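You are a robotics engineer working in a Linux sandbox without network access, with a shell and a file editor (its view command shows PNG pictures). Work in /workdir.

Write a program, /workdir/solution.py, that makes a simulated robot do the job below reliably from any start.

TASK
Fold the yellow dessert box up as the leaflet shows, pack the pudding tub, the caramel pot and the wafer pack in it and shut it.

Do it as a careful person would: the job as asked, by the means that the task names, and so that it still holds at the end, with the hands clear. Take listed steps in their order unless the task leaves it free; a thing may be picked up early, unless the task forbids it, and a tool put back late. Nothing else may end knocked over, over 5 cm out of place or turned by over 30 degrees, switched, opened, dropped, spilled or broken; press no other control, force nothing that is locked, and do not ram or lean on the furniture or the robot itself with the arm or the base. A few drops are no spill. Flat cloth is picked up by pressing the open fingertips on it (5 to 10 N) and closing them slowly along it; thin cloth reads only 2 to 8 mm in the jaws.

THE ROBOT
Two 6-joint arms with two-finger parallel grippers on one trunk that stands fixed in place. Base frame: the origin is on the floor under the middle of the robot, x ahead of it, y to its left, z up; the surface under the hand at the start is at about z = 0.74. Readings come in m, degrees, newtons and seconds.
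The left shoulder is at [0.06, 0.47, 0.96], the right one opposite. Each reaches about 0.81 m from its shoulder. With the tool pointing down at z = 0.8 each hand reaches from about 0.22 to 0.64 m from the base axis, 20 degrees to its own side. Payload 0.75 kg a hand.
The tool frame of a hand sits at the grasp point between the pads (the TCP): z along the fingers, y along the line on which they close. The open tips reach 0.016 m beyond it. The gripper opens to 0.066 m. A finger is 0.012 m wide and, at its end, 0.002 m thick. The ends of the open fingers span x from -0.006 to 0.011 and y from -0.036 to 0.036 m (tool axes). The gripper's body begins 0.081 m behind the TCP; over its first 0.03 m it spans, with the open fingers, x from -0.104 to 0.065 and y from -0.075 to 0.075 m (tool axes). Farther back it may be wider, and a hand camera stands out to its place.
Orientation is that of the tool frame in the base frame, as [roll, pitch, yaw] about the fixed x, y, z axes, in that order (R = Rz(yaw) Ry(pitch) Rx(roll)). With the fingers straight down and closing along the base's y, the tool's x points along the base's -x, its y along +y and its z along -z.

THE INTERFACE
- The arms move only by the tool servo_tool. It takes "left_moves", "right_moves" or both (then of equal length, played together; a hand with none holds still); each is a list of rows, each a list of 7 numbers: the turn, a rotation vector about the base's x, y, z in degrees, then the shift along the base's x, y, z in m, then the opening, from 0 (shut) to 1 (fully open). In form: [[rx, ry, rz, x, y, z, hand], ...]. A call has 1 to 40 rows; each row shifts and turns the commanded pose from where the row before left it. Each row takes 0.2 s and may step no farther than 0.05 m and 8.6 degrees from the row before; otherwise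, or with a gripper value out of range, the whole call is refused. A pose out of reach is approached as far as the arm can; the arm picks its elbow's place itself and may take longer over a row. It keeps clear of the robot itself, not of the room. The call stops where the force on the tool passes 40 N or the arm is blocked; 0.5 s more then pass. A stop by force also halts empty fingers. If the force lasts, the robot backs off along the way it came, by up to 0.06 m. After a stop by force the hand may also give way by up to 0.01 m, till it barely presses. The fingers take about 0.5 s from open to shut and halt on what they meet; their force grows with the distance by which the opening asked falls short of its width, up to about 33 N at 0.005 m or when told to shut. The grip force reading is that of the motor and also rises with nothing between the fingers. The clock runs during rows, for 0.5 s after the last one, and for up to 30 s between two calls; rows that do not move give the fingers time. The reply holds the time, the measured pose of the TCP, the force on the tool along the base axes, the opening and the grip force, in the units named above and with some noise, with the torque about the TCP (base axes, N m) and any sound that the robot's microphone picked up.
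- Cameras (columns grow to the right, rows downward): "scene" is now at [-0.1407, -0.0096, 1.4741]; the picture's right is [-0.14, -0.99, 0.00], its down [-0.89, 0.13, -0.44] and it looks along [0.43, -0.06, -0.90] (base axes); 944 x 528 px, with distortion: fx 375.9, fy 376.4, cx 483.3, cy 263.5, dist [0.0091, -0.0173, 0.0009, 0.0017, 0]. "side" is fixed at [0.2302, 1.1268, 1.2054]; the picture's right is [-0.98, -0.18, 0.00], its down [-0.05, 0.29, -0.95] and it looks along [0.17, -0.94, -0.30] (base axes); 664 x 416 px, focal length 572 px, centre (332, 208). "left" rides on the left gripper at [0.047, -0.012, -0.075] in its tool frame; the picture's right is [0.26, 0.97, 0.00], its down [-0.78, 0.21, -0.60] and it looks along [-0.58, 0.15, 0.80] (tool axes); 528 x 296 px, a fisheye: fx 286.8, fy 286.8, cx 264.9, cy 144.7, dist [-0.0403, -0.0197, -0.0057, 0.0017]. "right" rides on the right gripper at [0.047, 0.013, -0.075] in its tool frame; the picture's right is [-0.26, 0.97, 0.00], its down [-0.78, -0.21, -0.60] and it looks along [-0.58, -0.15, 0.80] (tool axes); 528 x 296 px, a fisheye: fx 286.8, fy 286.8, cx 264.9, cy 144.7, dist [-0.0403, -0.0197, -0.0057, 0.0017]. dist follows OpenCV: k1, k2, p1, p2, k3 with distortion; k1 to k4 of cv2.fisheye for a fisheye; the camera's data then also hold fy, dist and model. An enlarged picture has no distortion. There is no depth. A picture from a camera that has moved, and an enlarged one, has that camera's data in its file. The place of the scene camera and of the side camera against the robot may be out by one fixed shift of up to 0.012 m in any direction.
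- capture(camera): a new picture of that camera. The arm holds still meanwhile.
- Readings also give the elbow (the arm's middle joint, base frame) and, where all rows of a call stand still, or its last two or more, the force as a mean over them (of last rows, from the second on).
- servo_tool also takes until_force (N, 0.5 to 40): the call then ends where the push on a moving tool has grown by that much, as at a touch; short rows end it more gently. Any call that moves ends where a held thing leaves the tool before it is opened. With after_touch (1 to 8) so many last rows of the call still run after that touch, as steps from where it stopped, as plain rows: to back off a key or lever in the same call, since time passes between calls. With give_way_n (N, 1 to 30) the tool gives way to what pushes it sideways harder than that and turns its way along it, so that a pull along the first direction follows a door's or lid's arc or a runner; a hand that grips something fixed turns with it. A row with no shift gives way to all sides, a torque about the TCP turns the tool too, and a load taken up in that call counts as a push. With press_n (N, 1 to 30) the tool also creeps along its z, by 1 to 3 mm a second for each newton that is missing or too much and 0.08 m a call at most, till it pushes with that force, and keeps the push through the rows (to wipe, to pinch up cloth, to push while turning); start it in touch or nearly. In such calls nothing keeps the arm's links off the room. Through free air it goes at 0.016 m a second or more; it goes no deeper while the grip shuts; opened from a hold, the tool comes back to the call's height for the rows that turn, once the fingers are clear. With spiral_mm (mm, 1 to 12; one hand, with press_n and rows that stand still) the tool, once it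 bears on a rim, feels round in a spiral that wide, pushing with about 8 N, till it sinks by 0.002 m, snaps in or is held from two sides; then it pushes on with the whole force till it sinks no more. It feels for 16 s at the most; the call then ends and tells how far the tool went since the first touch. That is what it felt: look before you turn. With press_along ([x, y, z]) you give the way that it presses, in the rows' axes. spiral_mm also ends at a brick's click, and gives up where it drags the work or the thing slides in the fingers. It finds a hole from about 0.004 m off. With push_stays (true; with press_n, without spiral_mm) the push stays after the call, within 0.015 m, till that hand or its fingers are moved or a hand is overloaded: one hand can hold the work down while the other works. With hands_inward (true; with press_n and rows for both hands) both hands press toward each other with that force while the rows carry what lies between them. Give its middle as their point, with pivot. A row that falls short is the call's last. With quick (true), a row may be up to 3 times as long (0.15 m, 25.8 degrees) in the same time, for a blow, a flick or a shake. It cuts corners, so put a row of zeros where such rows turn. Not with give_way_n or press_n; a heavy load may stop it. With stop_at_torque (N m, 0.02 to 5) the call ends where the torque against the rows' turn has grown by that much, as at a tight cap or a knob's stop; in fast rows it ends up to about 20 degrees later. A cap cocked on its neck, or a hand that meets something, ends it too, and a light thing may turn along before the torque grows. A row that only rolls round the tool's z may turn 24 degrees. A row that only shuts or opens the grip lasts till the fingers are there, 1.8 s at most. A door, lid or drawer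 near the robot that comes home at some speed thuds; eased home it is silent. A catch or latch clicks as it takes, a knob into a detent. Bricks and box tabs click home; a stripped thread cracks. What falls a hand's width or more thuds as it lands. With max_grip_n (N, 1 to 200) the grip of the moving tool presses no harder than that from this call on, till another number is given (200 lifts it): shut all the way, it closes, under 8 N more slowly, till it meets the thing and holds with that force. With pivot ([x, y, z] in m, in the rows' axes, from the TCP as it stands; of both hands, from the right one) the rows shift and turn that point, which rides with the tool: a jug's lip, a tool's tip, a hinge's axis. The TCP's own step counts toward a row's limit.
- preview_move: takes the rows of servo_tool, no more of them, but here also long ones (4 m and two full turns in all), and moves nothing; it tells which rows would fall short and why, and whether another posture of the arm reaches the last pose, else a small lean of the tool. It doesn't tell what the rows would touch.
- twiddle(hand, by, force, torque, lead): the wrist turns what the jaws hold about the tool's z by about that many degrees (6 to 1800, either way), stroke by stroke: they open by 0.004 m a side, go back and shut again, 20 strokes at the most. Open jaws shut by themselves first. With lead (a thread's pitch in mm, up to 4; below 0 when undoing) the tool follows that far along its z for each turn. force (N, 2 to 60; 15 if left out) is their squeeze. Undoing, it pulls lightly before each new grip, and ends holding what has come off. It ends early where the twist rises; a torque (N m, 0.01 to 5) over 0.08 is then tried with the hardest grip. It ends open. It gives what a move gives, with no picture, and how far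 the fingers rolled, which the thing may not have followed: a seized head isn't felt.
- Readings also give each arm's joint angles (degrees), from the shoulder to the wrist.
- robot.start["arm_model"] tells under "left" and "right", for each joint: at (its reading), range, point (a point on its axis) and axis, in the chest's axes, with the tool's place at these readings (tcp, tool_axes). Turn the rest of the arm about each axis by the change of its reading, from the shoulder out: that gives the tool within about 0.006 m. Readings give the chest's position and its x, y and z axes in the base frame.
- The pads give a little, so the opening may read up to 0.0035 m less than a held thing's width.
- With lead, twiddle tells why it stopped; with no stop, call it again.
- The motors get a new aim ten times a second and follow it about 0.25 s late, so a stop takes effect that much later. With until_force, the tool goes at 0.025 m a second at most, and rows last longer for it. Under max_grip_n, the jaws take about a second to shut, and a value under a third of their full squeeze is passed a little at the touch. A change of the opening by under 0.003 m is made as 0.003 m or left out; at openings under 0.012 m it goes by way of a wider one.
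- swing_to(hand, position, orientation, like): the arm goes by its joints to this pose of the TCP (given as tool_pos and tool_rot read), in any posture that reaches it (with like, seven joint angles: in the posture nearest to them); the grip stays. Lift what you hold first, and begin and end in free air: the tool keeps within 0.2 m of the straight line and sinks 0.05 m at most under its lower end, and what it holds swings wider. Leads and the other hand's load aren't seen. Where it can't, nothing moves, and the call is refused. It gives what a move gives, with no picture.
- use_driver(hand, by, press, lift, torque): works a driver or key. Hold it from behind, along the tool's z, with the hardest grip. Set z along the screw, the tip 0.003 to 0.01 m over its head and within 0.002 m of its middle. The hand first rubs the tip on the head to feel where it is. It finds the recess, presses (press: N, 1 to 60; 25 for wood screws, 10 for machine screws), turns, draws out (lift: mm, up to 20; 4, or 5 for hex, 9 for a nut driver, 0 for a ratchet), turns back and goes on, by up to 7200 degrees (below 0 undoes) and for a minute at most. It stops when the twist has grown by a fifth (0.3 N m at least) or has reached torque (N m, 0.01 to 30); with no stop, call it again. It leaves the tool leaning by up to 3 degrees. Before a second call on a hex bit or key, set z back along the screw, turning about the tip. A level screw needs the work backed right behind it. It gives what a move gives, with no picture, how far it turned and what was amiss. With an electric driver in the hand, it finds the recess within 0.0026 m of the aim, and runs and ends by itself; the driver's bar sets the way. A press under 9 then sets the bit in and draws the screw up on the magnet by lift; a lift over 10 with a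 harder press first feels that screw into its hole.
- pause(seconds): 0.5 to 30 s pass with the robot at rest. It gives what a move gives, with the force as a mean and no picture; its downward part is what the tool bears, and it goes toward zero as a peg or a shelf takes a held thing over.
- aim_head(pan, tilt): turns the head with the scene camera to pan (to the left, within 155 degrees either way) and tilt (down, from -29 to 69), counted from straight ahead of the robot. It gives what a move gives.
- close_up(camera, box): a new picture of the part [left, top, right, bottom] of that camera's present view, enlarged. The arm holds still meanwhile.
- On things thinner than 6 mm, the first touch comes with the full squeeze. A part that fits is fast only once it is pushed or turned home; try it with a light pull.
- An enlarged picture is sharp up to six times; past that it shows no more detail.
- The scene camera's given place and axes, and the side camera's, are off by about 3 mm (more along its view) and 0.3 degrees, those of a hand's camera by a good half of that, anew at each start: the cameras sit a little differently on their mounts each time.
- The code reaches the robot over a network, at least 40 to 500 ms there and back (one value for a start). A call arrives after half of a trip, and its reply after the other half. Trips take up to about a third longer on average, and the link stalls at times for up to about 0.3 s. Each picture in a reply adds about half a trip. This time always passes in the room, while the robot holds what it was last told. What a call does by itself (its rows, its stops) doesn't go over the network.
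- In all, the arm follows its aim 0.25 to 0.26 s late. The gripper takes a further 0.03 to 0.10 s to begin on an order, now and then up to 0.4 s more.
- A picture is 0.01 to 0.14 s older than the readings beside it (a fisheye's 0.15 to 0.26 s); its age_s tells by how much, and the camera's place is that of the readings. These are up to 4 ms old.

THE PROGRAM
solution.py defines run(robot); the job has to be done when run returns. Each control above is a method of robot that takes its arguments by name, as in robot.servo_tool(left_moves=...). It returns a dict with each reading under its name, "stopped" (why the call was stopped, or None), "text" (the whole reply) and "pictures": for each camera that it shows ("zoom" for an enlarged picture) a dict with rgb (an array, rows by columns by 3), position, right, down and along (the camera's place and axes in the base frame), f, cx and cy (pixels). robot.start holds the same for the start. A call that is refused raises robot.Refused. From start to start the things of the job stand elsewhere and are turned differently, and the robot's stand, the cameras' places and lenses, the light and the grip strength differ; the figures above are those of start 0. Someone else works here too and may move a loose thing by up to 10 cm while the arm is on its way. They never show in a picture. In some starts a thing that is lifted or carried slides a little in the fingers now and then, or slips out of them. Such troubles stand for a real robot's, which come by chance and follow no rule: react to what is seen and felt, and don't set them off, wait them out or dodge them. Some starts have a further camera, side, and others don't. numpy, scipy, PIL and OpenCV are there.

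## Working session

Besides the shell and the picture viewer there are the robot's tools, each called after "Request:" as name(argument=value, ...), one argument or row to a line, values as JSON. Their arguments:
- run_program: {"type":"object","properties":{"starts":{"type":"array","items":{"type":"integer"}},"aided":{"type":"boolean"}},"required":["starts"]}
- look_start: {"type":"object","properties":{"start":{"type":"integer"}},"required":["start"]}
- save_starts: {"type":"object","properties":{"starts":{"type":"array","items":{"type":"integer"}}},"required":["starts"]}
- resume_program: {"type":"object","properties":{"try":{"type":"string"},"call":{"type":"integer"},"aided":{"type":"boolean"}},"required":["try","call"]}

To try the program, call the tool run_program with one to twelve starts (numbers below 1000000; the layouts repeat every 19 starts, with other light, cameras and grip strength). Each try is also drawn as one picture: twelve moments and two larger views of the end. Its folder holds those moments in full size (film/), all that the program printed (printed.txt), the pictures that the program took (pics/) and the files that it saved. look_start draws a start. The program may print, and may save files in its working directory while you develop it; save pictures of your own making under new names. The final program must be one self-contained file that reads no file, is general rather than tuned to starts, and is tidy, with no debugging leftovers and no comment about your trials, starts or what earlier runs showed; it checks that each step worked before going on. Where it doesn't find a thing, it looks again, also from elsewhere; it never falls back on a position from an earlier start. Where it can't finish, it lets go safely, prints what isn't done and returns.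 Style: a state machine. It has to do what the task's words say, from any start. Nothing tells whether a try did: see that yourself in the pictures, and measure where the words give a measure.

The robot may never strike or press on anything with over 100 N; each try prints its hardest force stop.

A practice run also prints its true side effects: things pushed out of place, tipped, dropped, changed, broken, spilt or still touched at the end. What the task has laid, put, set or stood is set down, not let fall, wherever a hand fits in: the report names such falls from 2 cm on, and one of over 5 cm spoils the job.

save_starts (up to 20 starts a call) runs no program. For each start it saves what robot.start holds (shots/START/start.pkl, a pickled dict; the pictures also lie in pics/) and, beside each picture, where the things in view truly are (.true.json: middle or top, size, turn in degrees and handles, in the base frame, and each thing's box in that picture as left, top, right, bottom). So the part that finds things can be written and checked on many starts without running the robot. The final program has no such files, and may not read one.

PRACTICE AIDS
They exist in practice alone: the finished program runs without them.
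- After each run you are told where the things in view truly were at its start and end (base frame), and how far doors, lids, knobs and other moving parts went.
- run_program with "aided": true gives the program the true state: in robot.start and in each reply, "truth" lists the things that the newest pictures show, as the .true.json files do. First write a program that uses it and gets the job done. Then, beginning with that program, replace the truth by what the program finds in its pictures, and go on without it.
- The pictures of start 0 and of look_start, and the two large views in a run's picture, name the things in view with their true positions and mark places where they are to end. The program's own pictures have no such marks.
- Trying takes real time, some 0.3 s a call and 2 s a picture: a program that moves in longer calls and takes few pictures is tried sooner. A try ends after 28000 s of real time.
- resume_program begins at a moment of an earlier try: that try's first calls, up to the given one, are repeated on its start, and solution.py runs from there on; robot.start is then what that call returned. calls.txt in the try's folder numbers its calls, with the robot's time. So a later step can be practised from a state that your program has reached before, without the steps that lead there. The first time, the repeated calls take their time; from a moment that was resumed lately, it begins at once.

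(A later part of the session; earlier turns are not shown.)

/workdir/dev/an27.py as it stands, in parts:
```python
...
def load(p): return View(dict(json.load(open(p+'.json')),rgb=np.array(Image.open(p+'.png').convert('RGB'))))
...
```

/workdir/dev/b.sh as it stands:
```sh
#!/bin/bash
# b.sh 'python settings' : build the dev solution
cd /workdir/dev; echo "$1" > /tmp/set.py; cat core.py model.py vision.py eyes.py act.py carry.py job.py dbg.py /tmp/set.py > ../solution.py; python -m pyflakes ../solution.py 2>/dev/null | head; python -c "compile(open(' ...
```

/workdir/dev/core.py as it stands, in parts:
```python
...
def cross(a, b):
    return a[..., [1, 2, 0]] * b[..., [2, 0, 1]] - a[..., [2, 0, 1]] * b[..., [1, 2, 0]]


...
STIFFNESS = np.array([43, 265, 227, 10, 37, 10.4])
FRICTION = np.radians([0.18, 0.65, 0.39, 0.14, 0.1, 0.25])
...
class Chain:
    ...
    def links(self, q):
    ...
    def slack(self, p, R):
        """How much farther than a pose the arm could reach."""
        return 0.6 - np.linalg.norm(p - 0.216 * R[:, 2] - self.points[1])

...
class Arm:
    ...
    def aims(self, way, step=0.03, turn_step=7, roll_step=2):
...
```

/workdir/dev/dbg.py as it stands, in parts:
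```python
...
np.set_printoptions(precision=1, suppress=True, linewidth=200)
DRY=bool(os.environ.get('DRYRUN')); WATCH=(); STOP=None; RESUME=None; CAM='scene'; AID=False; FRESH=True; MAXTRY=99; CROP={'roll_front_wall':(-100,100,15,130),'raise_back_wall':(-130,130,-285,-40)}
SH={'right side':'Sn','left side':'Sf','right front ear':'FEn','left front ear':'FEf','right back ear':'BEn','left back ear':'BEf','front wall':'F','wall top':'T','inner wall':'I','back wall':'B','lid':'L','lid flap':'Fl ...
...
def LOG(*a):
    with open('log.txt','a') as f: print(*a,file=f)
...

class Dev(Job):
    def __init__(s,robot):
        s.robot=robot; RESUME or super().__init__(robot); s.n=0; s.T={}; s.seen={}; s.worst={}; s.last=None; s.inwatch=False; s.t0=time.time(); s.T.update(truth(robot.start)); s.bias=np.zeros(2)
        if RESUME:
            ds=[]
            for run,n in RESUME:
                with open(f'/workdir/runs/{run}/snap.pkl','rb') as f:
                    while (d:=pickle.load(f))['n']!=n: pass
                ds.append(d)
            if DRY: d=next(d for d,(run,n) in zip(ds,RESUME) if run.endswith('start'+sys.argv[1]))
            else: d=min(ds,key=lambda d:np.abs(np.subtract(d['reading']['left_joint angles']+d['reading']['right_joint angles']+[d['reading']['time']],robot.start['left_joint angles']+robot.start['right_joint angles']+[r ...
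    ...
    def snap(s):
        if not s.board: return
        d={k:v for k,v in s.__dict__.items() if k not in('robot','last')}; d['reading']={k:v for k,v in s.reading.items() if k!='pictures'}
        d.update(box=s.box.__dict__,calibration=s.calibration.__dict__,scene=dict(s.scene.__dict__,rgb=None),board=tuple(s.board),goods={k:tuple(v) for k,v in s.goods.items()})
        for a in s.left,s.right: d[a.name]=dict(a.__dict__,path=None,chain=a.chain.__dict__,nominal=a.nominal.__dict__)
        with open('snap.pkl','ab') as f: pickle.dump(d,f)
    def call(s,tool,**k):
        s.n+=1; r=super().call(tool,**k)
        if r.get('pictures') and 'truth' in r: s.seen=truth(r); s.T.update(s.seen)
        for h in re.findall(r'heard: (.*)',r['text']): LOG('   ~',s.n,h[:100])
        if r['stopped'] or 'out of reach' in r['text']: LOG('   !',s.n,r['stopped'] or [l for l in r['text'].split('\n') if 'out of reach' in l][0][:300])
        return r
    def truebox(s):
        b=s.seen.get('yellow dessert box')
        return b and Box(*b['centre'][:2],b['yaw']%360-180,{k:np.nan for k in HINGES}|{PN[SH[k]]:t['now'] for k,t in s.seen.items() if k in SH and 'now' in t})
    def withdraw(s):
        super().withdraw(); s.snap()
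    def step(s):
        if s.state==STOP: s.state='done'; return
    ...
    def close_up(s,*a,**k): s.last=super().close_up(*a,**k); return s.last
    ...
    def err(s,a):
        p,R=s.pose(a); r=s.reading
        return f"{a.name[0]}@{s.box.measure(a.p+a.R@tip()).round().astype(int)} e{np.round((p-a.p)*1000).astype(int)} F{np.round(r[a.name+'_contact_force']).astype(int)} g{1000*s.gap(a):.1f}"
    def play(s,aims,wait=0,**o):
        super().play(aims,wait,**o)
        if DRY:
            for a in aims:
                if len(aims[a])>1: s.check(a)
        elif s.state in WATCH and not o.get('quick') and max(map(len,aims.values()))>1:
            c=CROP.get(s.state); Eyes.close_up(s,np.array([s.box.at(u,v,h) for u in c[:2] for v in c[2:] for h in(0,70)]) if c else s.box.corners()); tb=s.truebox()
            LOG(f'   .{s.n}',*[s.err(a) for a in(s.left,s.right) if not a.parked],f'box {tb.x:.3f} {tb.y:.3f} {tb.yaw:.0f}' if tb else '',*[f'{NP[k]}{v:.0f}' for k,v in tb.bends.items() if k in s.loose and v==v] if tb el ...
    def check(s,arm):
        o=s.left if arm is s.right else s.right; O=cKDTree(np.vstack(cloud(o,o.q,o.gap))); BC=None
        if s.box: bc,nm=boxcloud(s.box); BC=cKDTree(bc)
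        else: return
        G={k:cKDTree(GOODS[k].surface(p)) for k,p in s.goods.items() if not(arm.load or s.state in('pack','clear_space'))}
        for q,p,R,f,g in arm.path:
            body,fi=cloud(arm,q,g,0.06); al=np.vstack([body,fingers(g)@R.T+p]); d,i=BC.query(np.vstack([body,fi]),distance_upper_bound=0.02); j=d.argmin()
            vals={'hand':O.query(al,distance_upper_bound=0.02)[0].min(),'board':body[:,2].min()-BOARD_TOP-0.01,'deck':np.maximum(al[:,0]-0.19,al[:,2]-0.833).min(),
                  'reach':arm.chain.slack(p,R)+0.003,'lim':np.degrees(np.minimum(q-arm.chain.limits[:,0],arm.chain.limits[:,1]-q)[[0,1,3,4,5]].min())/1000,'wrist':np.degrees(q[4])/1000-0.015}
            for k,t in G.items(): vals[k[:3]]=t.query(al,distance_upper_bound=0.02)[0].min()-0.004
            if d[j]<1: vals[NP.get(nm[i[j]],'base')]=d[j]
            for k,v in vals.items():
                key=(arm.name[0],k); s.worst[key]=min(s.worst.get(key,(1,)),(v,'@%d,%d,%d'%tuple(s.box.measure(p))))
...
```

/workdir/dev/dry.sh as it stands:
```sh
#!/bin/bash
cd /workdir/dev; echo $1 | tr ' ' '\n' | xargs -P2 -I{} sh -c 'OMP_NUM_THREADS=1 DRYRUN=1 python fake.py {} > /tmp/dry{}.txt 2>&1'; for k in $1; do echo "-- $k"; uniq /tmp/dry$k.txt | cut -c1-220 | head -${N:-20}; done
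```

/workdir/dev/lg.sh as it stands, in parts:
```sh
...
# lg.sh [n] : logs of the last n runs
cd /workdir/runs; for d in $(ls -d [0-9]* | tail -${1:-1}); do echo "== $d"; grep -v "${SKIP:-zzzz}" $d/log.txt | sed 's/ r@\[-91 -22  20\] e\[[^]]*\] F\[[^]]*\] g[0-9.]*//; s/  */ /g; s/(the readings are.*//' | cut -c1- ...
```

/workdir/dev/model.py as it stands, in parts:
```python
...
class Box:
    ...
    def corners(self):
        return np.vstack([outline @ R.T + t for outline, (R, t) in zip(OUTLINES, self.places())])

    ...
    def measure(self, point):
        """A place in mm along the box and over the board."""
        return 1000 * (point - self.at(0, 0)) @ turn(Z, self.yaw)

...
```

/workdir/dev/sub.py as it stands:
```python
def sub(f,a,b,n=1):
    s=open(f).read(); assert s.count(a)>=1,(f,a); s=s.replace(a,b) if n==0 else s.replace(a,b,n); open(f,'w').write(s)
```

```bash
cd /workdir/runs; for s in 1 9 18 5; do echo "== $s"; sed 's/  */ /g; s/(the readings are.*//; s/; the commanded.*//; s/the force on the tool passed its limit at//' 060_start$s/log.txt | cut -c1-170 | awk '/raise_front_wall/{p=1} p'; done
```

```text
== 1
[215] raise_front_wall 0.392 -0.051 0.8 Sn=77 Sf=72 FEf=69 FEn=75 BEf=75 BEn=77 F=40 T=8/1 I=-0
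 ! 226 stopped in row 10 (left hand): the held thing left the tool
 ~ 231 click, click
 ! 232 stopped in row 2 (left hand):  40 N 
[236] roll_front_wall 0.398 -0.047 1.7 d[6.4 0.3] Sn=53/89 Sf=95 FEf=97 FEn=93 BEf=76 BEn=84/77 F=88 T=124 I=57
[251] square_back_ears 0.393 -0.035 5.3 BEf=93 BEn=91 B=1 L=-1
[263] raise_back_wall 0.393 -0.036 5.7 BEf=92 BEn=91 B=33 L=2
[270] bring_lid_near 0.407 -0.067 3.0 BEf=92 BEn=91 B=31 L=2
[282] fold_wings 0.408 -0.066 2.2 B=39/35 L=12/19 Fl=5/-1 Wn=55 Wf=6/9
> fold wing -1 1
[292] fold_wings 0.409 -0.062 3.4 B=38/34 L=11/16 Fl=2 Wn=94 Wf=8
[301] fold_wings 0.407 -0.062 4.0 B=39 L=17 Fl=-1 Wn=94 Wf=58
> fold wing 1 1
[312] fold_wings 0.407 -0.059 4.4 B=38 L=17 Fl=0 Wn=94 Wf=94
[325] fold_flap 0.405 -0.051 2.9 B=23/12 L=11/21 Fl=0 Wn=92 Wf=95
> fold the flap 1
 ! 334 stopped in row 17 (right hand):  40 N 
> recover 1
[338] fold_flap 0.404 0.039 7.2 B=8 L=38 Fl=45 Wn=95 Wf=91
> fold the flap 2
[348] fold_flap 0.394 0.047 -0.3 B=9 L=23/31 Fl=61/58 Wn=91 Wf=95
[355] bring_tray_near 0.393 -0.002 0.3 d[ 2.6 -0.4] B=6/2 L=27/31 Fl=59 Wn=92 Wf=94
 hand: waf(0.451,0.217) s0.89 d[0.6 1. ] moved[0. 0.4]
[372] pack 0.395 0.000 0.3 B=6/1 L=26/31 Fl=57 Wn=92 Wf=96
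 waf(0.441,-0.011) s0.91 d[0.6 0.3] car(0.570,0.188) s0.85 d[0.7 0.2] pud(0.340,0.203) s0.79 d[-0.8 0. ]
 hand: car(0.570,0.187) s0.82 d[ 0.7 -0.2] moved[ 0. -0.4]
[392] pack 0.395 -0.001 0.5 B=5/1 L=27/31 Fl=58 Wn=92 Wf=94
 waf(0.440,-0.011) s0.79 d[0. 0.7] car(0.397,-0.021) s0.83 d[0.2 0.2] pud(0.340,0.204) s0.79 d[-0.4 0.4]
 hand: pud(0.340,0.204) s0.84 d[-0.8 0.4] moved[-0.4 0. ]
[408] pack 0.395 -0.001 0.7 B=4 L=28 Fl=58 Wn=93 Wf=94
 waf(0.440,-0.011) s0.80 d[0. 0.3] car(0.398,-0.022) s0.64 d[ 1.2 -0.2] pud(0.345,-0.001) s0.78 d[0.5 0.1]
[418] shut_lid 0.406 0.014 9.8 B=81 L=58 Fl=60/56
 ! 422 stopped in row 2 (right hand):  43 N 
> recover 2
[426] shut_lid 0.412 -0.050 -8.7 d[ 8.3 -79.8] B=99 L=10/39 Fl=91/56
END shut_lid 429 1345
== 9
[198] raise_front_wall 0.388 -0.051 0.2 Sn=78 Sf=70 FEf=67 FEn=75 BEf=75 BEn=74 F=43 T=3 I=1
 ! 209 stopped in row 10 (left hand): the held thing left the tool
 ~ 214 click, click
[217] roll_front_wall 0.390 -0.050 0.7 Sn=86 Sf=91 FEf=90 FEn=90 BEf=76 BEn=75 F=89 T=88 I=101
[232] square_back_ears 0.387 -0.039 0.7 BEf=91 BEn=91 B=0 L=0
[244] raise_back_wall 0.389 -0.038 1.3 BEf=90 BEn=90 B=30/34 L=4/0
[250] bring_lid_near 0.406 -0.070 0.0 BEf=93 BEn=92 B=32 L=1
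[261] fold_wings 0.405 -0.070 0.0 B=33 L=13/16 Fl=5/1 Wn=56 Wf=0
> fold wing -1 1
[272] fold_wings 0.407 -0.062 4.1 B=29 L=12 Fl=3/-1 Wn=86 Wf=0
[282] fold_wings 0.406 -0.058 6.3 B=33/36 L=20 Fl=8/-1 Wn=89/86 Wf=50/56
> fold wing 1 1
[293] fold_wings 0.401 -0.061 0.3 B=38 L=15/19 Fl=4/-1 Wn=87 Wf=61/56
> fold wing 1 2
[305] fold_wings 0.400 -0.059 0.1 B=38 L=15/18 Fl=3 Wn=86 Wf=94
 ! 316 stopped in row 6 (right hand):  45 N 
[320] fold_flap 0.405 0.069 -0.9 B=8 L=31 Fl=47 Wn=47/86 Wf=95
[327] bring_tray_near 0.389 -0.000 2.5 B=9 L=30 Fl=50 Wn=86 Wf=94
 hand: waf(0.473,0.265) s0.90 d[-0.5 0. ] moved[1. 0.2]
[346] pack 0.390 -0.001 1.8 B=9 L=31 Fl=49 Wn=86 Wf=93
 waf(0.436,-0.008) s0.90 d[-0.1 0.4] car(0.553,0.211) s0.87 d[-1.9 -0.2] pud(0.289,0.205) s0.79 d[-1.5 -0.7]
 hand: car(0.555,0.211) s0.81 d[-0.5 0.2] moved[1.4 0.4]
[364] pack 0.390 -0.001 1.8 B=10 L=30 Fl=48 Wn=86 Wf=95
 waf(0.436,-0.008) s0.78 d[-0.1 -0. ] car(0.391,-0.023) s0.83 d[-1.3 -0.5] pud(0.289,0.205) s0.79 d[-1.5 -0.7]
 hand: pud(0.289,0.205) s0.76 d[-0.9 -1.1] moved[ 0.6 -0.4]
[381] pack 0.390 -0.001 1.6 B=9 L=31 Fl=48 Wn=86 Wf=93
 waf(0.436,-0.008) s0.79 d[-0.5 -0. ] car(0.391,-0.023) s0.64 d[-0.9 -0.5] pud(0.341,-0.003) s0.79 d[-0.9 0.1]
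[392] shut_lid 0.397 0.012 6.6 B=79 L=58 Fl=43/48
 ! 406 stopped in row 2 (left hand):  40 N 
> recover 1
[410] shut_lid 0.411 0.023 7.8 B=37 L=38 Fl=47
> shut the lid 1
[420] shut_lid 0.411 0.046 12.0 B=75 L=53 Fl=49
 ! 434 stopped in row 5 (left hand):  42 N 
> recover 2
[438] shut_lid 0.425 -0.017 -3.8 d[ 15.6 -88.5] B=101 L=9/37 Fl=85/49
END shut_lid 441 1347
== 18
[234] raise_front_wall 0.422 -0.029 -1.5 Sn=79 Sf=72 FEf=71 FEn=75 BEf=78 BEn=79 F=43 T=2 I=2
[250] roll_front_wall 0.423 -0.029 -0.7 Sn=88 Sf=90 FEf=90 FEn=90 BEf=78 BEn=79 F=88 T=106/76 I=86
 ~ 256 click, click
[258] seat_tabs 0.423 -0.029 -0.5 d[2.2 0.8] BEf=77 BEn=78 B=0 L=0
[277] square_back_ears 0.418 -0.024 -1.3 BEf=94 BEn=94 B=0 L=0
[292] raise_back_wall 0.420 -0.025 -0.9 BEf=92 BEn=92 B=34 L=-0
[300] bring_lid_near 0.417 -0.070 0.0 BEf=93 BEn=93 B=32 L=-0
[313] fold_wings 0.426 -0.068 -5.5 B=36/32 L=16/21 Fl=5/1 Wn=54 Wf=8
> fold wing -1 1
[326] fold_wings 0.426 -0.063 -3.4 B=31 L=18 Fl=3 Wn=96 Wf=9
[337] fold_wings 0.426 -0.059 -1.5 B=30 L=23 Fl=0 Wn=96 Wf=50/56
> fold wing 1 1
[350] fold_wings 0.424 -0.059 -3.0 B=33 L=19 Fl=1 Wn=95 Wf=93
 ! 361 stopped in row 3 (right hand):  46 N 
[365] fold_flap 0.438 0.042 -3.8 d[2.1 0.5] B=4 L=36 Fl=48 Wn=96 Wf=93
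[372] bring_tray_near 0.418 0.025 -1.5 B=5/8 L=35 Fl=48 Wn=96 Wf=91
 hand: waf(0.509,0.306) s0.88 d[-1. 0.1] moved[-0.4 -0.8]
[393] pack 0.424 0.027 -2.7 B=5/8 L=35 Fl=48 Wn=97 Wf=90/94
 waf(0.467,0.019) s0.91 d[1.2 0.3] car(0.411,0.225) s0.83 d[-0.5 0.4] pud(0.419,0.314) s0.80 d[-2.2 0. ]
 hand: car(0.410,0.224) s0.82 d[-0.9 0. ] moved[-0.4 -0.4]
[410] pack 0.424 0.027 -2.7 B=6 L=35 Fl=48 Wn=96 Wf=91
 waf(0.467,0.019) s0.78 d[1. 0.3] car(0.421,0.005) s0.81 d[-0.1 0.6] pud(0.419,0.315) s0.79 d[-1.8 0.4]
 hand: pud(0.419,0.315) s0.85 d[-2.2 0.8] moved[-0.4 0.4]
[423] pack 0.424 0.027 -2.7 B=6 L=35 Fl=48 Wn=96 Wf=92
 waf(0.467,0.019) s0.78 d[1. 0.3] car(0.422,0.004) s0.59 d[ 0.7 -0.3] pud(0.377,0.026) s0.79 d[ 0.9 -0.5]
[436] shut_lid 0.432 0.041 4.3 B=79 L=60 Fl=48
[471] shut_lid 0.436 0.064 2.9 B=51 L=49 Fl=3
> shut the lid 1
[481] shut_lid 0.440 0.068 6.0 d[ 1.3 -4.8] B=98/91 L=53/60 Fl=1
 ! 486 stopped in row 2 (right hand):  47 N 
> recover 1
[490] shut_lid 0.443 0.044 6.9 d[ 4.1 -33.8] B=136 L=53 Fl=51/5
> recover 2
[493] shut_lid 0.444 0.044 7.4 d[ 4.4 -33.8] B=139 L=45 Fl=62/5
END shut_lid 496 1527
== 5
[229] raise_front_wall 0.395 -0.052 -2.2 Sn=79 Sf=71 FEf=71 FEn=76 BEf=78 BEn=80 F=42 T=5/1 I=1
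 ! 240 stopped in row 10 (left hand): the held thing left the tool
[248] roll_front_wall 0.397 -0.051 -1.8 d[ 2.7 -0.3] Sn=86/89 Sf=92 FEf=90 FEn=98 BEf=79 BEn=82 F=88 T=83 I=106
 ~ 254 click, click
[256] seat_tabs 0.393 -0.043 -0.7 BEf=77 BEn=81 B=-0 L=-0
[271] square_back_ears 0.392 -0.033 -1.2 BEf=92 BEn=93 B=-0 L=0
[283] raise_back_wall 0.394 -0.032 -0.9 BEf=90 BEn=93 B=30/34 L=6/2
[289] bring_lid_near 0.406 -0.068 -0.6 BEf=91 BEn=93 B=30 L=2
[299] fold_wings 0.412 -0.065 -4.6 B=26/29 L=25 Fl=3 Wn=56 Wf=0
> fold wing -1 1
[310] fold_wings 0.413 -0.061 -4.5 B=31/24 L=14/21 Fl=1 Wn=91 Wf=3
[320] fold_wings 0.414 -0.058 -1.6 B=30 L=22 Fl=5/-0 Wn=95 Wf=47/56
> fold wing 1 1
[331] fold_wings 0.413 -0.057 -2.3 B=30 L=22 Fl=2 Wn=93 Wf=94
[342] fold_flap 0.415 -0.045 -1.9 B=21/18 L=34/38 Fl=52 Wn=91 Wf=94
[349] bring_tray_near 0.392 -0.009 -1.3 B=20/14 L=30/36 Fl=52 Wn=91 Wf=94
 hand: waf(0.530,0.237) s0.87 d[-1.1 1.6] moved[-0.4 0.6]
[365] pack 0.395 -0.006 -2.1 B=20/14 L=30/36 Fl=50 Wn=90 Wf=95
 waf(0.442,-0.017) s0.89 d[-0. 0.6] car(0.330,0.237) s0.87 d[-1.3 0.1] pud(0.417,0.210,L) s0.71 d[0.3 0.4]
 hand: car(0.329,0.237) s0.86 d[-2.3 0.1] moved[-1. 0.]
[381] pack 0.395 -0.006 -1.4 B=19/14 L=31/36 Fl=50 Wn=89/93 Wf=98/94
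 waf(0.442,-0.017) s0.81 d[-0. 0.6] car(0.394,-0.027) s0.82 d[-1.1 0.7] pud(0.418,0.210,L) s0.72 d[0.9 0.4]
 hand: pud(0.416,0.209,L) s0.80 d[-0.7 -0.2] moved[-1.6 -0.6]
[401] pack 0.395 -0.006 -1.4 B=18/14 L=31/36 Fl=50 Wn=90 Wf=97
 waf(0.442,-0.017) s0.82 d[0.4 0.6] car(0.394,-0.027) s0.83 d[-1.1 0.7] pud(0.418,0.230) s0.73 d[-1.3 0.3]
> pack the pudding tub 1
 hand: pud(0.418,0.230) s0.82 d[-1.7 0.7] moved[-0.4 0.4]
[420] pack 0.395 -0.006 -1.4 B=18/14 L=31/36 Fl=51 Wn=90 Wf=97
 waf(0.442,-0.017) s0.82 d[0.4 0.6] car(0.394,-0.028) s0.58 d[-0.3 0. ] pud(0.348,-0.006) s0.83 d[-0.5 0.2]
[431] shut_lid 0.402 0.009 3.0 B=80 L=45 Fl=35/50
 ! 435 stopped in row 2 (right hand):  45 N 
[439] shut_lid 0.384 0.013 -14.0 d[ -7.5 -49.4] B=97 L=-0/40 Fl=18/49
> recover 1
[442] shut_lid 0.387 0.013 -14.4 d[ -5.2 -49.4] B=97 L=0/40 Fl=17/49
> recover 2
[445] shut_lid 0.389 0.013 -15.0 d[ -2.9 -49. ] B=97 L=0/40 Fl=17/49
END shut_lid 448 1326
```

```bash
cd /workdir/runs; for s in 13 3; do echo "== $s"; sed 's/  */ /g; s/(the readings are.*//; s/; the commanded.*//; s/the force on the tool passed its limit at//' 060_start$s/log.txt | cut -c1-170 ; done
```

```text
== 13
 cal bias [ 1.8 -3.7] res 15 4.1
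 board [ 451. -282.9] -0.5 s0.78 end 0.613 [-0.8 0.8]
 waf(0.551,-0.004) s0.84 d[1.2 0. ] car(0.510,0.070) s0.85 d[1.6 0.4] pud(0.405,0.110) s0.76 d[1.6 1. ]
[37] survey 0.452 -0.281 -0.4 
 hand: pud(0.406,0.110) s0.86 d[2.6 1. ] moved[1. 0.]
[54] clear_space 0.452 -0.282 -0.4 
> clear space 1
 hand: car(0.511,0.070) s0.83 d[2.6 0.4] moved[ 1. -0.]
[76] clear_space 0.452 -0.281 -0.4 
> clear space 2
 hand: waf(0.551,-0.003) s0.93 d[1.2 0.6] moved[0. 0.6]
[98] clear_space 0.452 -0.282 -0.4 
 waf(0.560,0.265) s0.86 d[2.8 0.6]
[105] overhang 0.411 -0.090 -1.6 
> slide the blank over the edge 1
[112] overhang 0.406 -0.078 -0.9 
 cal bias [ 3.8 -2.2] res 17 9.1
 board [ 450.6 -282. ] -0.2 s0.69 end 0.613 [-3.2 0.2]
[150] calibrate_again 0.407 -0.077 -1.0 Sn=0 Sf=0
[163] prime_side 0.410 -0.075 -2.7 Sn=1 Sf=7
[178] fold_sides 0.403 -0.072 -0.8 Sn=79 Sf=8
[194] fold_sides 0.394 -0.074 -1.2 Sn=78 Sf=76
[208] fold_back_ears 0.389 -0.073 -0.4 Sn=67 Sf=65 BEf=78 BEn=80
[214] bring_front_near 0.401 -0.049 -1.1 Sn=68 Sf=64 BEf=78 BEn=80
[230] fold_front_ears 0.394 -0.052 -1.1 Sn=68 Sf=63 FEf=69 FEn=74 BEf=77 BEn=80
[238] stand_far_side 0.391 -0.056 -1.0 Sn=68 Sf=79 FEf=67 FEn=74 BEf=77 BEn=80
[251] raise_front_wall 0.391 -0.058 -2.1 Sn=77 Sf=72 FEf=68 FEn=75 BEf=78 BEn=80 F=40 T=5/1 I=2
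[267] roll_front_wall 0.394 -0.056 -1.2 d[ 3. -0.2] Sn=81 Sf=84 FEf=91 FEn=110 BEf=78 BEn=80 F=49 T=87/51 I=29
> roll the inner wall 1
 ! 276 stopped in row 10 (left hand):  40 N 
[280] roll_front_wall 0.398 -0.062 -2.3 Sn=80 Sf=83 FEf=92 FEn=110 BEf=77 BEn=79 F=49 T=87/52 I=21
> roll the inner wall 2
 ! 289 stopped in row 14 (left hand):  40 N 
> recover 1
[293] roll_front_wall 0.401 -0.064 -2.1 d[ 2.2 -0.4] Sn=81 Sf=84 FEf=92 FEn=114 BEf=77 BEn=79 F=49 T=89 I=22
END roll_front_wall 294 874
== 3
 cal bias [ 1.3 -1.8] res 17 3.8
 board [447.1 -40.6] 0.0 s0.82 end 0.625 
 waf(0.412,0.224) s0.86 d[1.2 0.6] car(0.571,0.237) s0.83 d[ 1.4 -0.4] pud(0.308,0.145) s0.79 d[-0.6 0. ]
[41] survey 0.446 -0.039 0.4 
 hand: pud(0.309,0.145) s0.61 d[ 0.4 -0.4] moved[ 1. -0.4]
[54] clear_space 0.446 -0.039 0.4 
[61] overhang 0.410 -0.070 1.7 
 cal bias [ 1.1 -1.4] res 17 5.3
 board [446.9 -40.4] 0.0 s0.79 end 0.625 
[99] calibrate_again 0.410 -0.070 1.7 Sn=0 Sf=0
[111] prime_side 0.411 -0.068 -0.3 Sn=1 Sf=7
[125] fold_sides 0.405 -0.067 0.8 Sn=77 Sf=6
[136] fold_sides 0.397 -0.067 0.2 Sn=76 Sf=75
[153] fold_back_ears 0.394 -0.067 0.2 d[2.5 0. ] Sn=55/61 Sf=68 BEf=76 BEn=76
[161] bring_front_near 0.398 -0.047 0.2 Sn=60 Sf=65 BEf=75 BEn=75
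[178] fold_front_ears 0.389 -0.050 0.3 Sn=60 Sf=66 FEf=72 FEn=71 BEf=75 BEn=75
[187] stand_far_side 0.387 -0.054 0.3 Sn=60 Sf=79 FEf=72 FEn=71 BEf=75 BEn=75
[201] raise_front_wall 0.387 -0.053 0.0 d[2. 0.1] Sn=75 Sf=74 FEf=70 FEn=74 BEf=75 BEn=75 F=38 T=10/0 I=0
[217] roll_front_wall 0.386 -0.050 1.9 Sn=80 Sf=83 FEf=58 FEn=106 BEf=74 BEn=75 F=50 T=65/51 I=55
> roll the inner wall 1
 ! 226 stopped in row 10 (left hand):  40 N 
[230] roll_front_wall 0.388 -0.052 1.9 Sn=80 Sf=81 FEf=57 FEn=106 BEf=74 BEn=75 F=51 T=62/51 I=47
> roll the inner wall 2
 ! 239 stopped in row 11 (left hand):  40 N 
> recover 1
[243] roll_front_wall 0.389 -0.054 1.9 Sn=80 Sf=81 FEf=57 FEn=106 BEf=74 BEn=75 F=51 T=60/51 I=47
END roll_front_wall 244 761
```

```bash
cd /workdir/runs; ls 060_start9; sed -n 1,3p 060_start9/calls.txt | cut -c1-300; grep -E '^ *(30[5-9]|31[0-7])\b' 060_start9/calls.txt | cut -c1-260; cd ../dev; cat > snaps.py <<'E'
E
python - <<'E'
import pickle,numpy as np
with open('/workdir/runs/060_start9/snap.pkl','rb') as f:
    while True:
        try: d=pickle.load(f)
        except EOFError: break
        if d['n']>300: print(d['n'],d['state'],end='; ')
E
```

```text
calls.txt
film
film.png
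log.txt
looks.pkl
pics
printed.txt
snap.pkl
solution.py
1 1.8 s servo_tool
2 5.3 s servo_tool
3 6.5 s aim_head
305 732.5 s servo_tool
306 732.6 s close_up
307 736.1 s servo_tool
308 737.1 s servo_tool
309 738.1 s servo_tool
310 739.1 s servo_tool
311 741.5 s servo_tool
312 744.9 s servo_tool
313 748.3 s servo_tool
314 756.2 s servo_tool
315 757.6 s servo_tool
316 760.4 s servo_tool
317 761.2 s swing_to
305 fold_wings; 320 fold_flap; 327 bring_tray_near; 346 pack; 364 pack; 381 pack; 410 shut_lid; 438 shut_lid; 441 shut_lid; 
```

View /workdir/runs/060_start9/film.png

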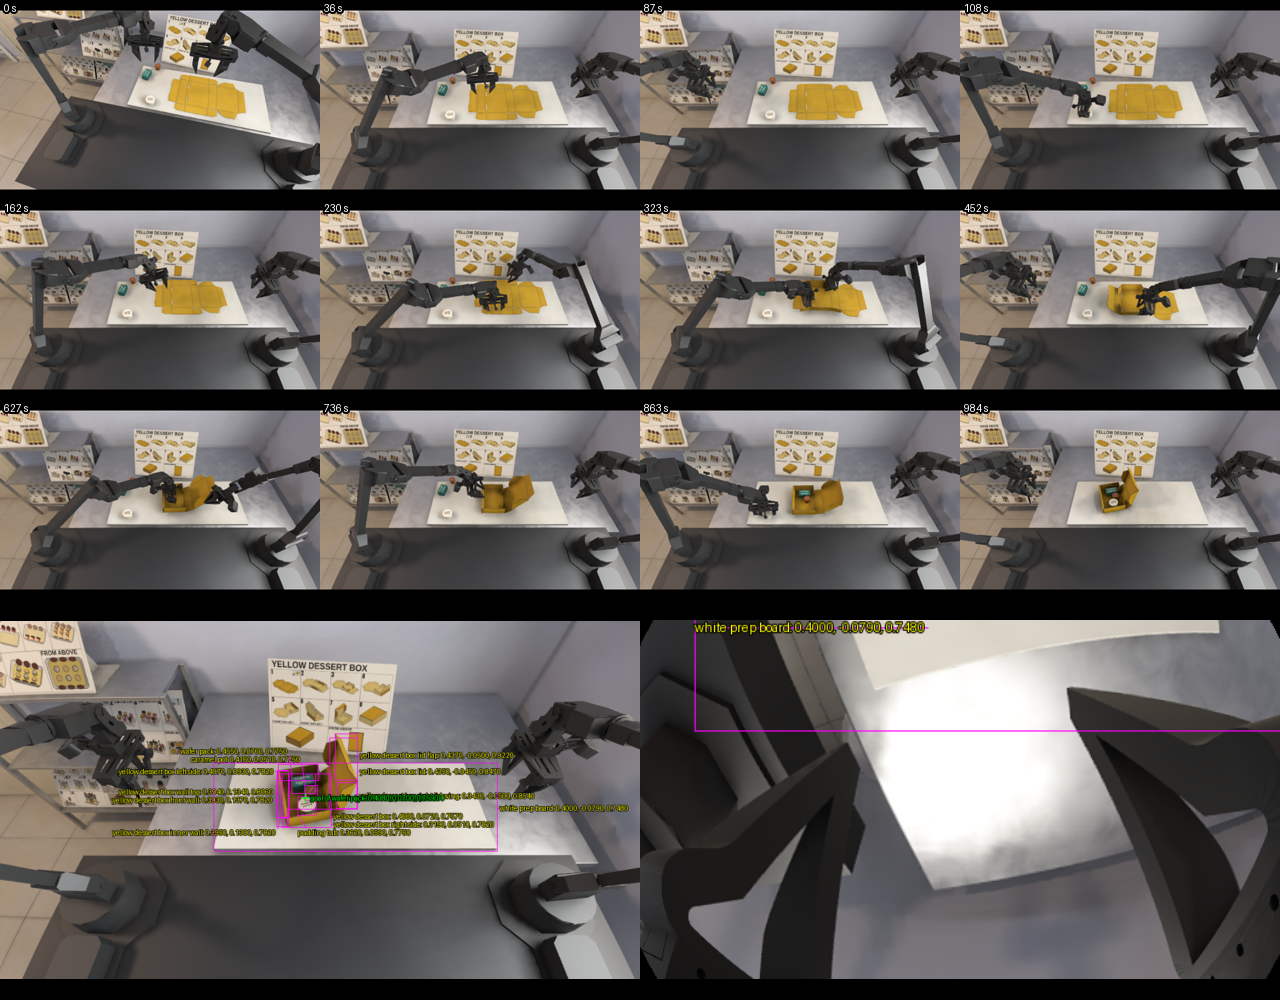

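```bash
cd /workdir/dev && python - <<'E'
from sub import sub
sub('dbg.py','''            for k,t in G.items(): vals''','''            _,_,pts,ax=arm.chain.links(q); J=np.vstack([cross(ax,p-pts).T,ax.T]); A=np.linalg.inv(J.T)[:3]*(FRICTION*STIFFNESS)
            ph=np.linalg.norm(SIGNS@A.T+f,axis=1).max(); vals['FORCE']=(PHMAX-ph)/1000+0.004
            if os.environ.get('TRACE')==s.state: print(s.n,arm.name[0],np.degrees(q).round(),'slack %.0f ph %.0f'%(1000*arm.chain.slack(p,R),ph),s.box.measure(p).round())
            for k,t in G.items(): vals''')
sub('dbg.py','_PC={}','_PC={}; SIGNS=np.array(list(itertools.product((-1,1),repeat=6))); PHMAX=float(os.environ.get("PH",30))')
E
./b.sh "MAXTRY=3" && N=30 ./dry.sh "9 18"; TRACE=fold_flap ./dry.sh 9 >/dev/null; grep ' r \[' /tmp/dry9.txt | awk 'NR%4==0' | cut -c1-120
```

```text
-- 9
HIT prime_side l:FORCE=-5@-115,47,18 r:FORCE=-10@128,-49,56
HIT prime_side l:FORCE=1@-115,47,18 r:FORCE=-10@128,-49,56
HIT fold_sides l:FORCE=-2@-23,48,16 r:FORCE=-3@124,-48,33
HIT fold_sides l:FORCE=-2@-23,48,16
HIT fold_back_ears l:FORCE=-2@-23,48,16
HIT fold_front_ears r:FORCE=3@0,-47,16
HIT roll_front_wall l:FORCE=-6@14,63,21
HIT roll_front_wall l:FORCE=-7@13,63,130
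HIT seat_tabs l:FORCE=2@0,66,66
HIT bring_lid_near l:FORCE=-0@5,-27,16
HIT bring_lid_near l:FORCE=2@0,-2,16
HIT fold_wings l:FORCE=-11@0,-3,16
HIT fold_wings l:FORCE=-11@0,-3,16 r:Fl=0@-68,-161,100
HIT fold_wings l:FORCE=-11@0,-3,16
HIT fold_wings l:FORCE=-11@0,-3,16 r:Fl=0@68,-161,100
HIT fold_wings l:FORCE=-6@0,-3,16
HIT bring_tray_near l:FORCE=-5@0,-11,16 l:T=2@-6,16,16 l:F=2@-8,25,16
HIT pack l:FORCE=-7@46,-2,86
HIT pack l:FORCE=-5@0,-21,72
HIT pack l:FORCE=-4@-11,-22,101
HIT shut_lid r:Fl=0@2,-65,65 r:L=1@2,-80,81 l:Fl=2@0,57,69
The box is folded, packed and shut.
done 374 {'seat the tabs': 2, 'fold wing -1': 2, 'fold wing 1': 2}
-- 18
HIT clear_space l:FORCE=-2@-8,244,119
HIT prime_side r:FORCE=0@120,-133,18 l:FORCE=-14@-62,34,153
HIT fold_sides l:FORCE=-1@-24,48,16 r:hand=8@-31,-39,43
HIT fold_sides l:FORCE=-1@-24,48,16 r:FORCE=-4@123,-47,41
HIT fold_back_ears l:FORCE=-1@-24,48,16
HIT fold_front_ears r:FORCE=3@0,-47,16
HIT roll_front_wall l:FORCE=-6@14,63,21
HIT roll_front_wall l:FORCE=-7@14,63,130
HIT seat_tabs l:FORCE=2@0,66,66
HIT square_back_ears r:FORCE=3@68,-37,24
HIT bring_lid_near l:FORCE=-2@-15,-54,16
HIT bring_lid_near l:FORCE=-1@0,-2,16
HIT fold_wings l:FORCE=-12@0,-3,16
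HIT fold_wings l:FORCE=-12@0,-3,16 r:Fl=0@-68,-161,100
HIT fold_wings l:FORCE=-12@0,-3,16
HIT fold_wings l:FORCE=-12@0,-3,16 r:Fl=0@68,-161,100
HIT fold_wings l:FORCE=-6@0,-3,16
HIT bring_tray_near l:FORCE=-5@0,-10,16 l:T=1@2,20,16
HIT pack l:FORCE=-8@46,-2,86
HIT pack l:FORCE=-3@37,27,183
HIT pack l:FORCE=-2@-24,-11,183
HIT shut_lid r:Fl=0@2,-65,65 r:L=1@2,-80,81 l:Fl=2@0,57,69
The box is folded, packed and shut.
done 397 {'clear space': 2, 'seat the tabs': 2, 'fold wing -1': 2, 'fold wing 1': 2}
252 r [  5.  -9. 122.  11.  67.  65.] slack 249 ph 15 [ -63. -337.  196.]
252 r [  7.  -2. 118.  26.  66.  27.] slack 230 ph 15 [ -32. -282.  196.]
252 r [  8.   5. 113.  42.  64. -12.] slack 212 ph 15 [   2. -232.  200.]
253 r [ 12.  10. 115.  45.  56. -14.] slack 224 ph 15 [   3. -206.  160.]
253 r [ 13.  11. 115.  46.  54. -15.] slack 226 ph 15 [   3. -199.  150.]
255 r [ 16.  10. 113.  37.  53.  -6.] slack 217 ph 15 [   3. -199.  149.]
255 r [ 19.  10. 111.  27.  54.   4.] slack 207 ph 15 [   3. -199.  148.]
255 r [ 23.  11. 109.  18.  55.  13.] slack 196 ph 15 [   3. -199.  146.]
255 r [ 26.  13. 106.  10.  58.  21.] slack 185 ph 15 [   3. -199.  143.]
255 r [ 29.  15. 103.   2.  61.  28.] slack 174 ph 16 [   3. -198.  140.]
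255 r [ 32.  17. 100.  -5.  65.  34.] slack 162 ph 16 [   3. -197.  136.]
255 r [ 38.  23.  94. -15.  75.  43.] slack 139 ph 17 [   3. -196.  128.]
255 r [ 42.  31.  88. -24.  85.  49.] slack 116 ph 17 [   3. -194.  117.]
255 r [ 45.  40.  81. -31.  95.  53.] slack 94 ph 19 [   3. -193.  105.]
256 r [ 47.  45.  78. -34. 101.  54.] slack 83 ph 19 [   3. -193.   98.]
256 r [ 45.  40.  81. -31.  96.  53.] slack 94 ph 19 [   3. -193.  105.]
256 r [ 42.  31.  87. -24.  86.  49.] slack 114 ph 18 [   3. -194.  120.]
256 r [ 38.  23.  93. -16.  77.  43.] slack 135 ph 17 [   3. -194.  135.]
256 r [ 38.  20.  89. -13.  81.  41.] slack 121 ph 17 [   3. -183.  175.]
257 r [ 39.  19.  86. -12.  85.  41.] slack 109 ph 18 [   3. -177.  197.]
258 r [28.  8. 97. -8. 82. 58.] slack 146 ph 16 [  -7. -255.  219.]
258 r [  4. -14. 127.   0.  67.  94.] slack 268 ph 15 [ -85. -380.  194.]
```

```bash
cd /workdir/dev && python - <<'E'
from sub import sub
sub('dbg.py','''        if r['stopped'] or 'out of reach' in r['text']: LOG('   !',s.n,r['stopped'] or [l for l in r['text'].split('\\n') if 'out of reach' in l][0][:300])
''','''        if r['stopped'] or 'out of reach' in r['text']:
            LOG('   !',s.n,(r['stopped'] or [l for l in r['text'].split('\\n') if 'out of reach' in l][0][:300]).split(';')[0].split('(the read')[0].replace('the force on the tool passed its limit at','').replace('stopped in ',''),*[s.err(a) for a in(s.left,s.right) if not a.parked and 'left the' not in str(r['stopped'])])
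            if 'left the' not in str(r['stopped']):
                for l in r['text'].split('\\n'):
                    if re.search('back|touch|block',l): LOG('    ',l[:330])
''')
sub('dbg.py','''        super().play(aims,wait,**o)
        if DRY:''','''        n=max(map(len,aims.values()))
        if s.state in WATCH and not o.get('quick') and n>CHUNK and not DRY:
            for i in range(0,n,CHUNK):
                for a in aims: a.q,a.p,a.R,a.force,a.gap=a.path[min(i+CHUNK,len(a.path))-1] if a.path and len(aims[a])>1 else (a.q,a.p,a.R,a.force,a.gap)
                s.play({a:v[i:i+CHUNK] or v[-1:] for a,v in aims.items()},wait if i+CHUNK>=n else 0,**o)
            return
        super().play(aims,wait,**o)
        if DRY:''')
sub('dbg.py',"MAXTRY=99;","MAXTRY=99; CHUNK=99;")
sub('dbg.py',"""else s.box.corners()); tb=s.truebox()""","""else s.box.corners()); tb=s.truebox()
            if SIDE and s.side_ok:
                try: s.robot.close_up(camera='side',box=SIDE); s.n+=1
                except s.robot.Refused: s.side_ok=False; s.n+=1""")
sub('dbg.py',"CHUNK=99;","CHUNK=99; SIDE=None;")
sub('dbg.py',"class Dev(Job):\n","class Dev(Job):\n    side_ok=True\n")
E
ls ../runs/060_start{1,9,18,5,13,3}/pics/000_side.png; ./b.sh "MAXTRY=2; WATCH=('fold_flap','shut_lid'); CHUNK=12; CROP={'fold_flap':(-150,150,-300,100),'shut_lid':(-150,150,-300,100)}; RESUME=[('060_start9',305)]" && N=30 PH=45 ./dry.sh "9"
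```

```text
../runs/060_start1/pics/000_side.png
../runs/060_start13/pics/000_side.png
../runs/060_start18/pics/000_side.png
../runs/060_start3/pics/000_side.png
../runs/060_start5/pics/000_side.png
../runs/060_start9/pics/000_side.png
-- 9
HIT bring_tray_near l:T=1@-7,25,16
HIT shut_lid r:Fl=0@2,-65,65 r:L=1@2,-80,81 l:Fl=2@0,57,69
The box is folded, packed and shut.
done 433 {}
```

Request:
resume_program(
  try="060_start9",
  call=305,
  aided=true,
)

```text
start 9: the program ran to its end; ended at 1001 s after 178 calls; force stops 0; side effects: none; picture: runs/061_start9/film.png
truly, at the start (base frame, m): yellow dessert box middle [0.4, -0.078, 0.757], turned 180.0 degrees; pudding tub middle [0.28, 0.188, 0.772], turned 103.0 degrees; yellow dessert box inside top [0.4, -0.08, 0.759], turned 180.0 degrees; caramel pot middle [0.554, 0.21, 0.772], turned -40.0 degrees; wafer pack middle [0.472, 0.264, 0.772], turned -11.0 degrees; yellow dessert box inner wall middle [0.4, 0.067, 0.757], turned to 0.0 degrees (shut 90.0, open 0.0); yellow dessert box wall top middle [0.4, 0.04, 0.757], turned to -0.0 degrees (shut 90.0, open 0.0); yellow dessert box right side middle [0.284, -0.078, 0.757], turned to 0.0 degrees (shut 90.0, open 0.0); yellow dessert box front wall middle [0.4, 0.012, 0.757], turned to -0.0 degrees (shut 90.0, open 0.0); yellow dessert box right front ear middle [0.284, 0.014, 0.757], turned to -0.0 degrees (shut 90.0, open 0.0); yellow dessert box right back ear middle [0.285, -0.169, 0.757], turned to 0.0 degrees (shut 90.0, open 0.0); white prep board middle [0.4, -0.08, 0.748], turned -90.0 degrees; yellow dessert box left front ear middle [0.516, 0.014, 0.757], turned to -0.0 degrees (shut 90.0, open 0.0); yellow dessert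 box back wall middle [0.4, -0.169, 0.757], turned to -0.0 degrees (shut 90.0, open 0.0); yellow dessert box right lid wing middle [0.295, -0.257, 0.757], turned to 0.0 degrees (shut 90.0, open 0.0); yellow dessert box lid middle [0.4, -0.255, 0.757], turned to 0.0 degrees (shut 90.0, open 0.0)
truly, at the end (base frame, m): yellow dessert box middle [0.389, -0.001, 0.757], turned 180.0 degrees; pudding tub middle [0.341, -0.003, 0.775], turned 102.0 degrees; yellow dessert box inside top [0.389, -0.003, 0.759], turned 180.0 degrees; caramel pot middle [0.392, -0.025, 0.775], turned -40.0 degrees; wafer pack middle [0.435, -0.011, 0.775], turned 88.0 degrees; yellow dessert box wall top middle [0.389, 0.063, 0.806], turned to 86.7 degrees (shut 90.0, open 0.0); yellow dessert box right front ear middle [0.326, 0.062, 0.782], turned to 89.6 degrees (shut 90.0, open 0.0); yellow dessert box right back ear middle [0.324, -0.064, 0.782], turned to 89.6 degrees (shut 90.0, open 0.0); yellow dessert box front wall middle [0.389, 0.066, 0.782], turned to 89.4 degrees (shut 90.0, open 0.0); yellow dessert box back wall middle [0.389, -0.069, 0.782], turned to 87.5 degrees (shut 90.0, open 0.0); yellow dessert box inner wall middle [0.389, 0.059, 0.782], turned to 92.4 degrees (shut 90.0, open 0.0); white prep board middle [0.4, -0.079, 0.748], turned -90.0 degrees; yellow dessert box lid flap middle [0.389, 0.054, 0.783], turned to 86.0 degrees (shut 90.0, open 0.0); yellow dessert box left front ear middle [0.451, 0.062, 0.782], turned to 89.6 degrees (shut 90.0, open 0.0); yellow dessert box left back ear middle [0.453, -0.065, 0.782], turned to 89.4 degrees (shut 90.0, open 0.0)
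truly, parts that move: yellow dessert box inner wall turns from 90 (shut) to 0 (open) degrees: 0 at the start, 0 to 109.1 on the way, 92.4 at the end; yellow dessert box wall top turns from 90 (shut) to 0 (open) degrees: -0 at the start, -0 to 96.4 on the way, 86.7 at the end; yellow dessert box right side turns from 90 (shut) to 0 (open) degrees: 0 at the start, 0 to 147.4 on the way, 89.7 at the end; yellow dessert box front wall turns from 90 (shut) to 0 (open) degrees: -0 at the start, -0 to 91.3 on the way, 89.4 at the end; yellow dessert box right front ear turns from 90 (shut) to 0 (open) degrees: -0 at the start, -29 to 144.3 on the way, 89.6 at the end; yellow dessert box right back ear turns from 90 (shut) to 0 (open) degrees: 0 at the start, -29 to 169.9 on the way, 89.6 at the end; yellow dessert box left front ear turns from 90 (shut) to 0 (open) degrees: -0 at the start, -19.9 to 132.5 on the way, 89.6 at the end; yellow dessert box back wall turns from 90 (shut) to 0 (open) degrees: -0 at the start, -3.3 to 90.6 on the way, 87.5 at the end
The box is folded, packed and shut.
done 483 {'fold the flap': 2}
```

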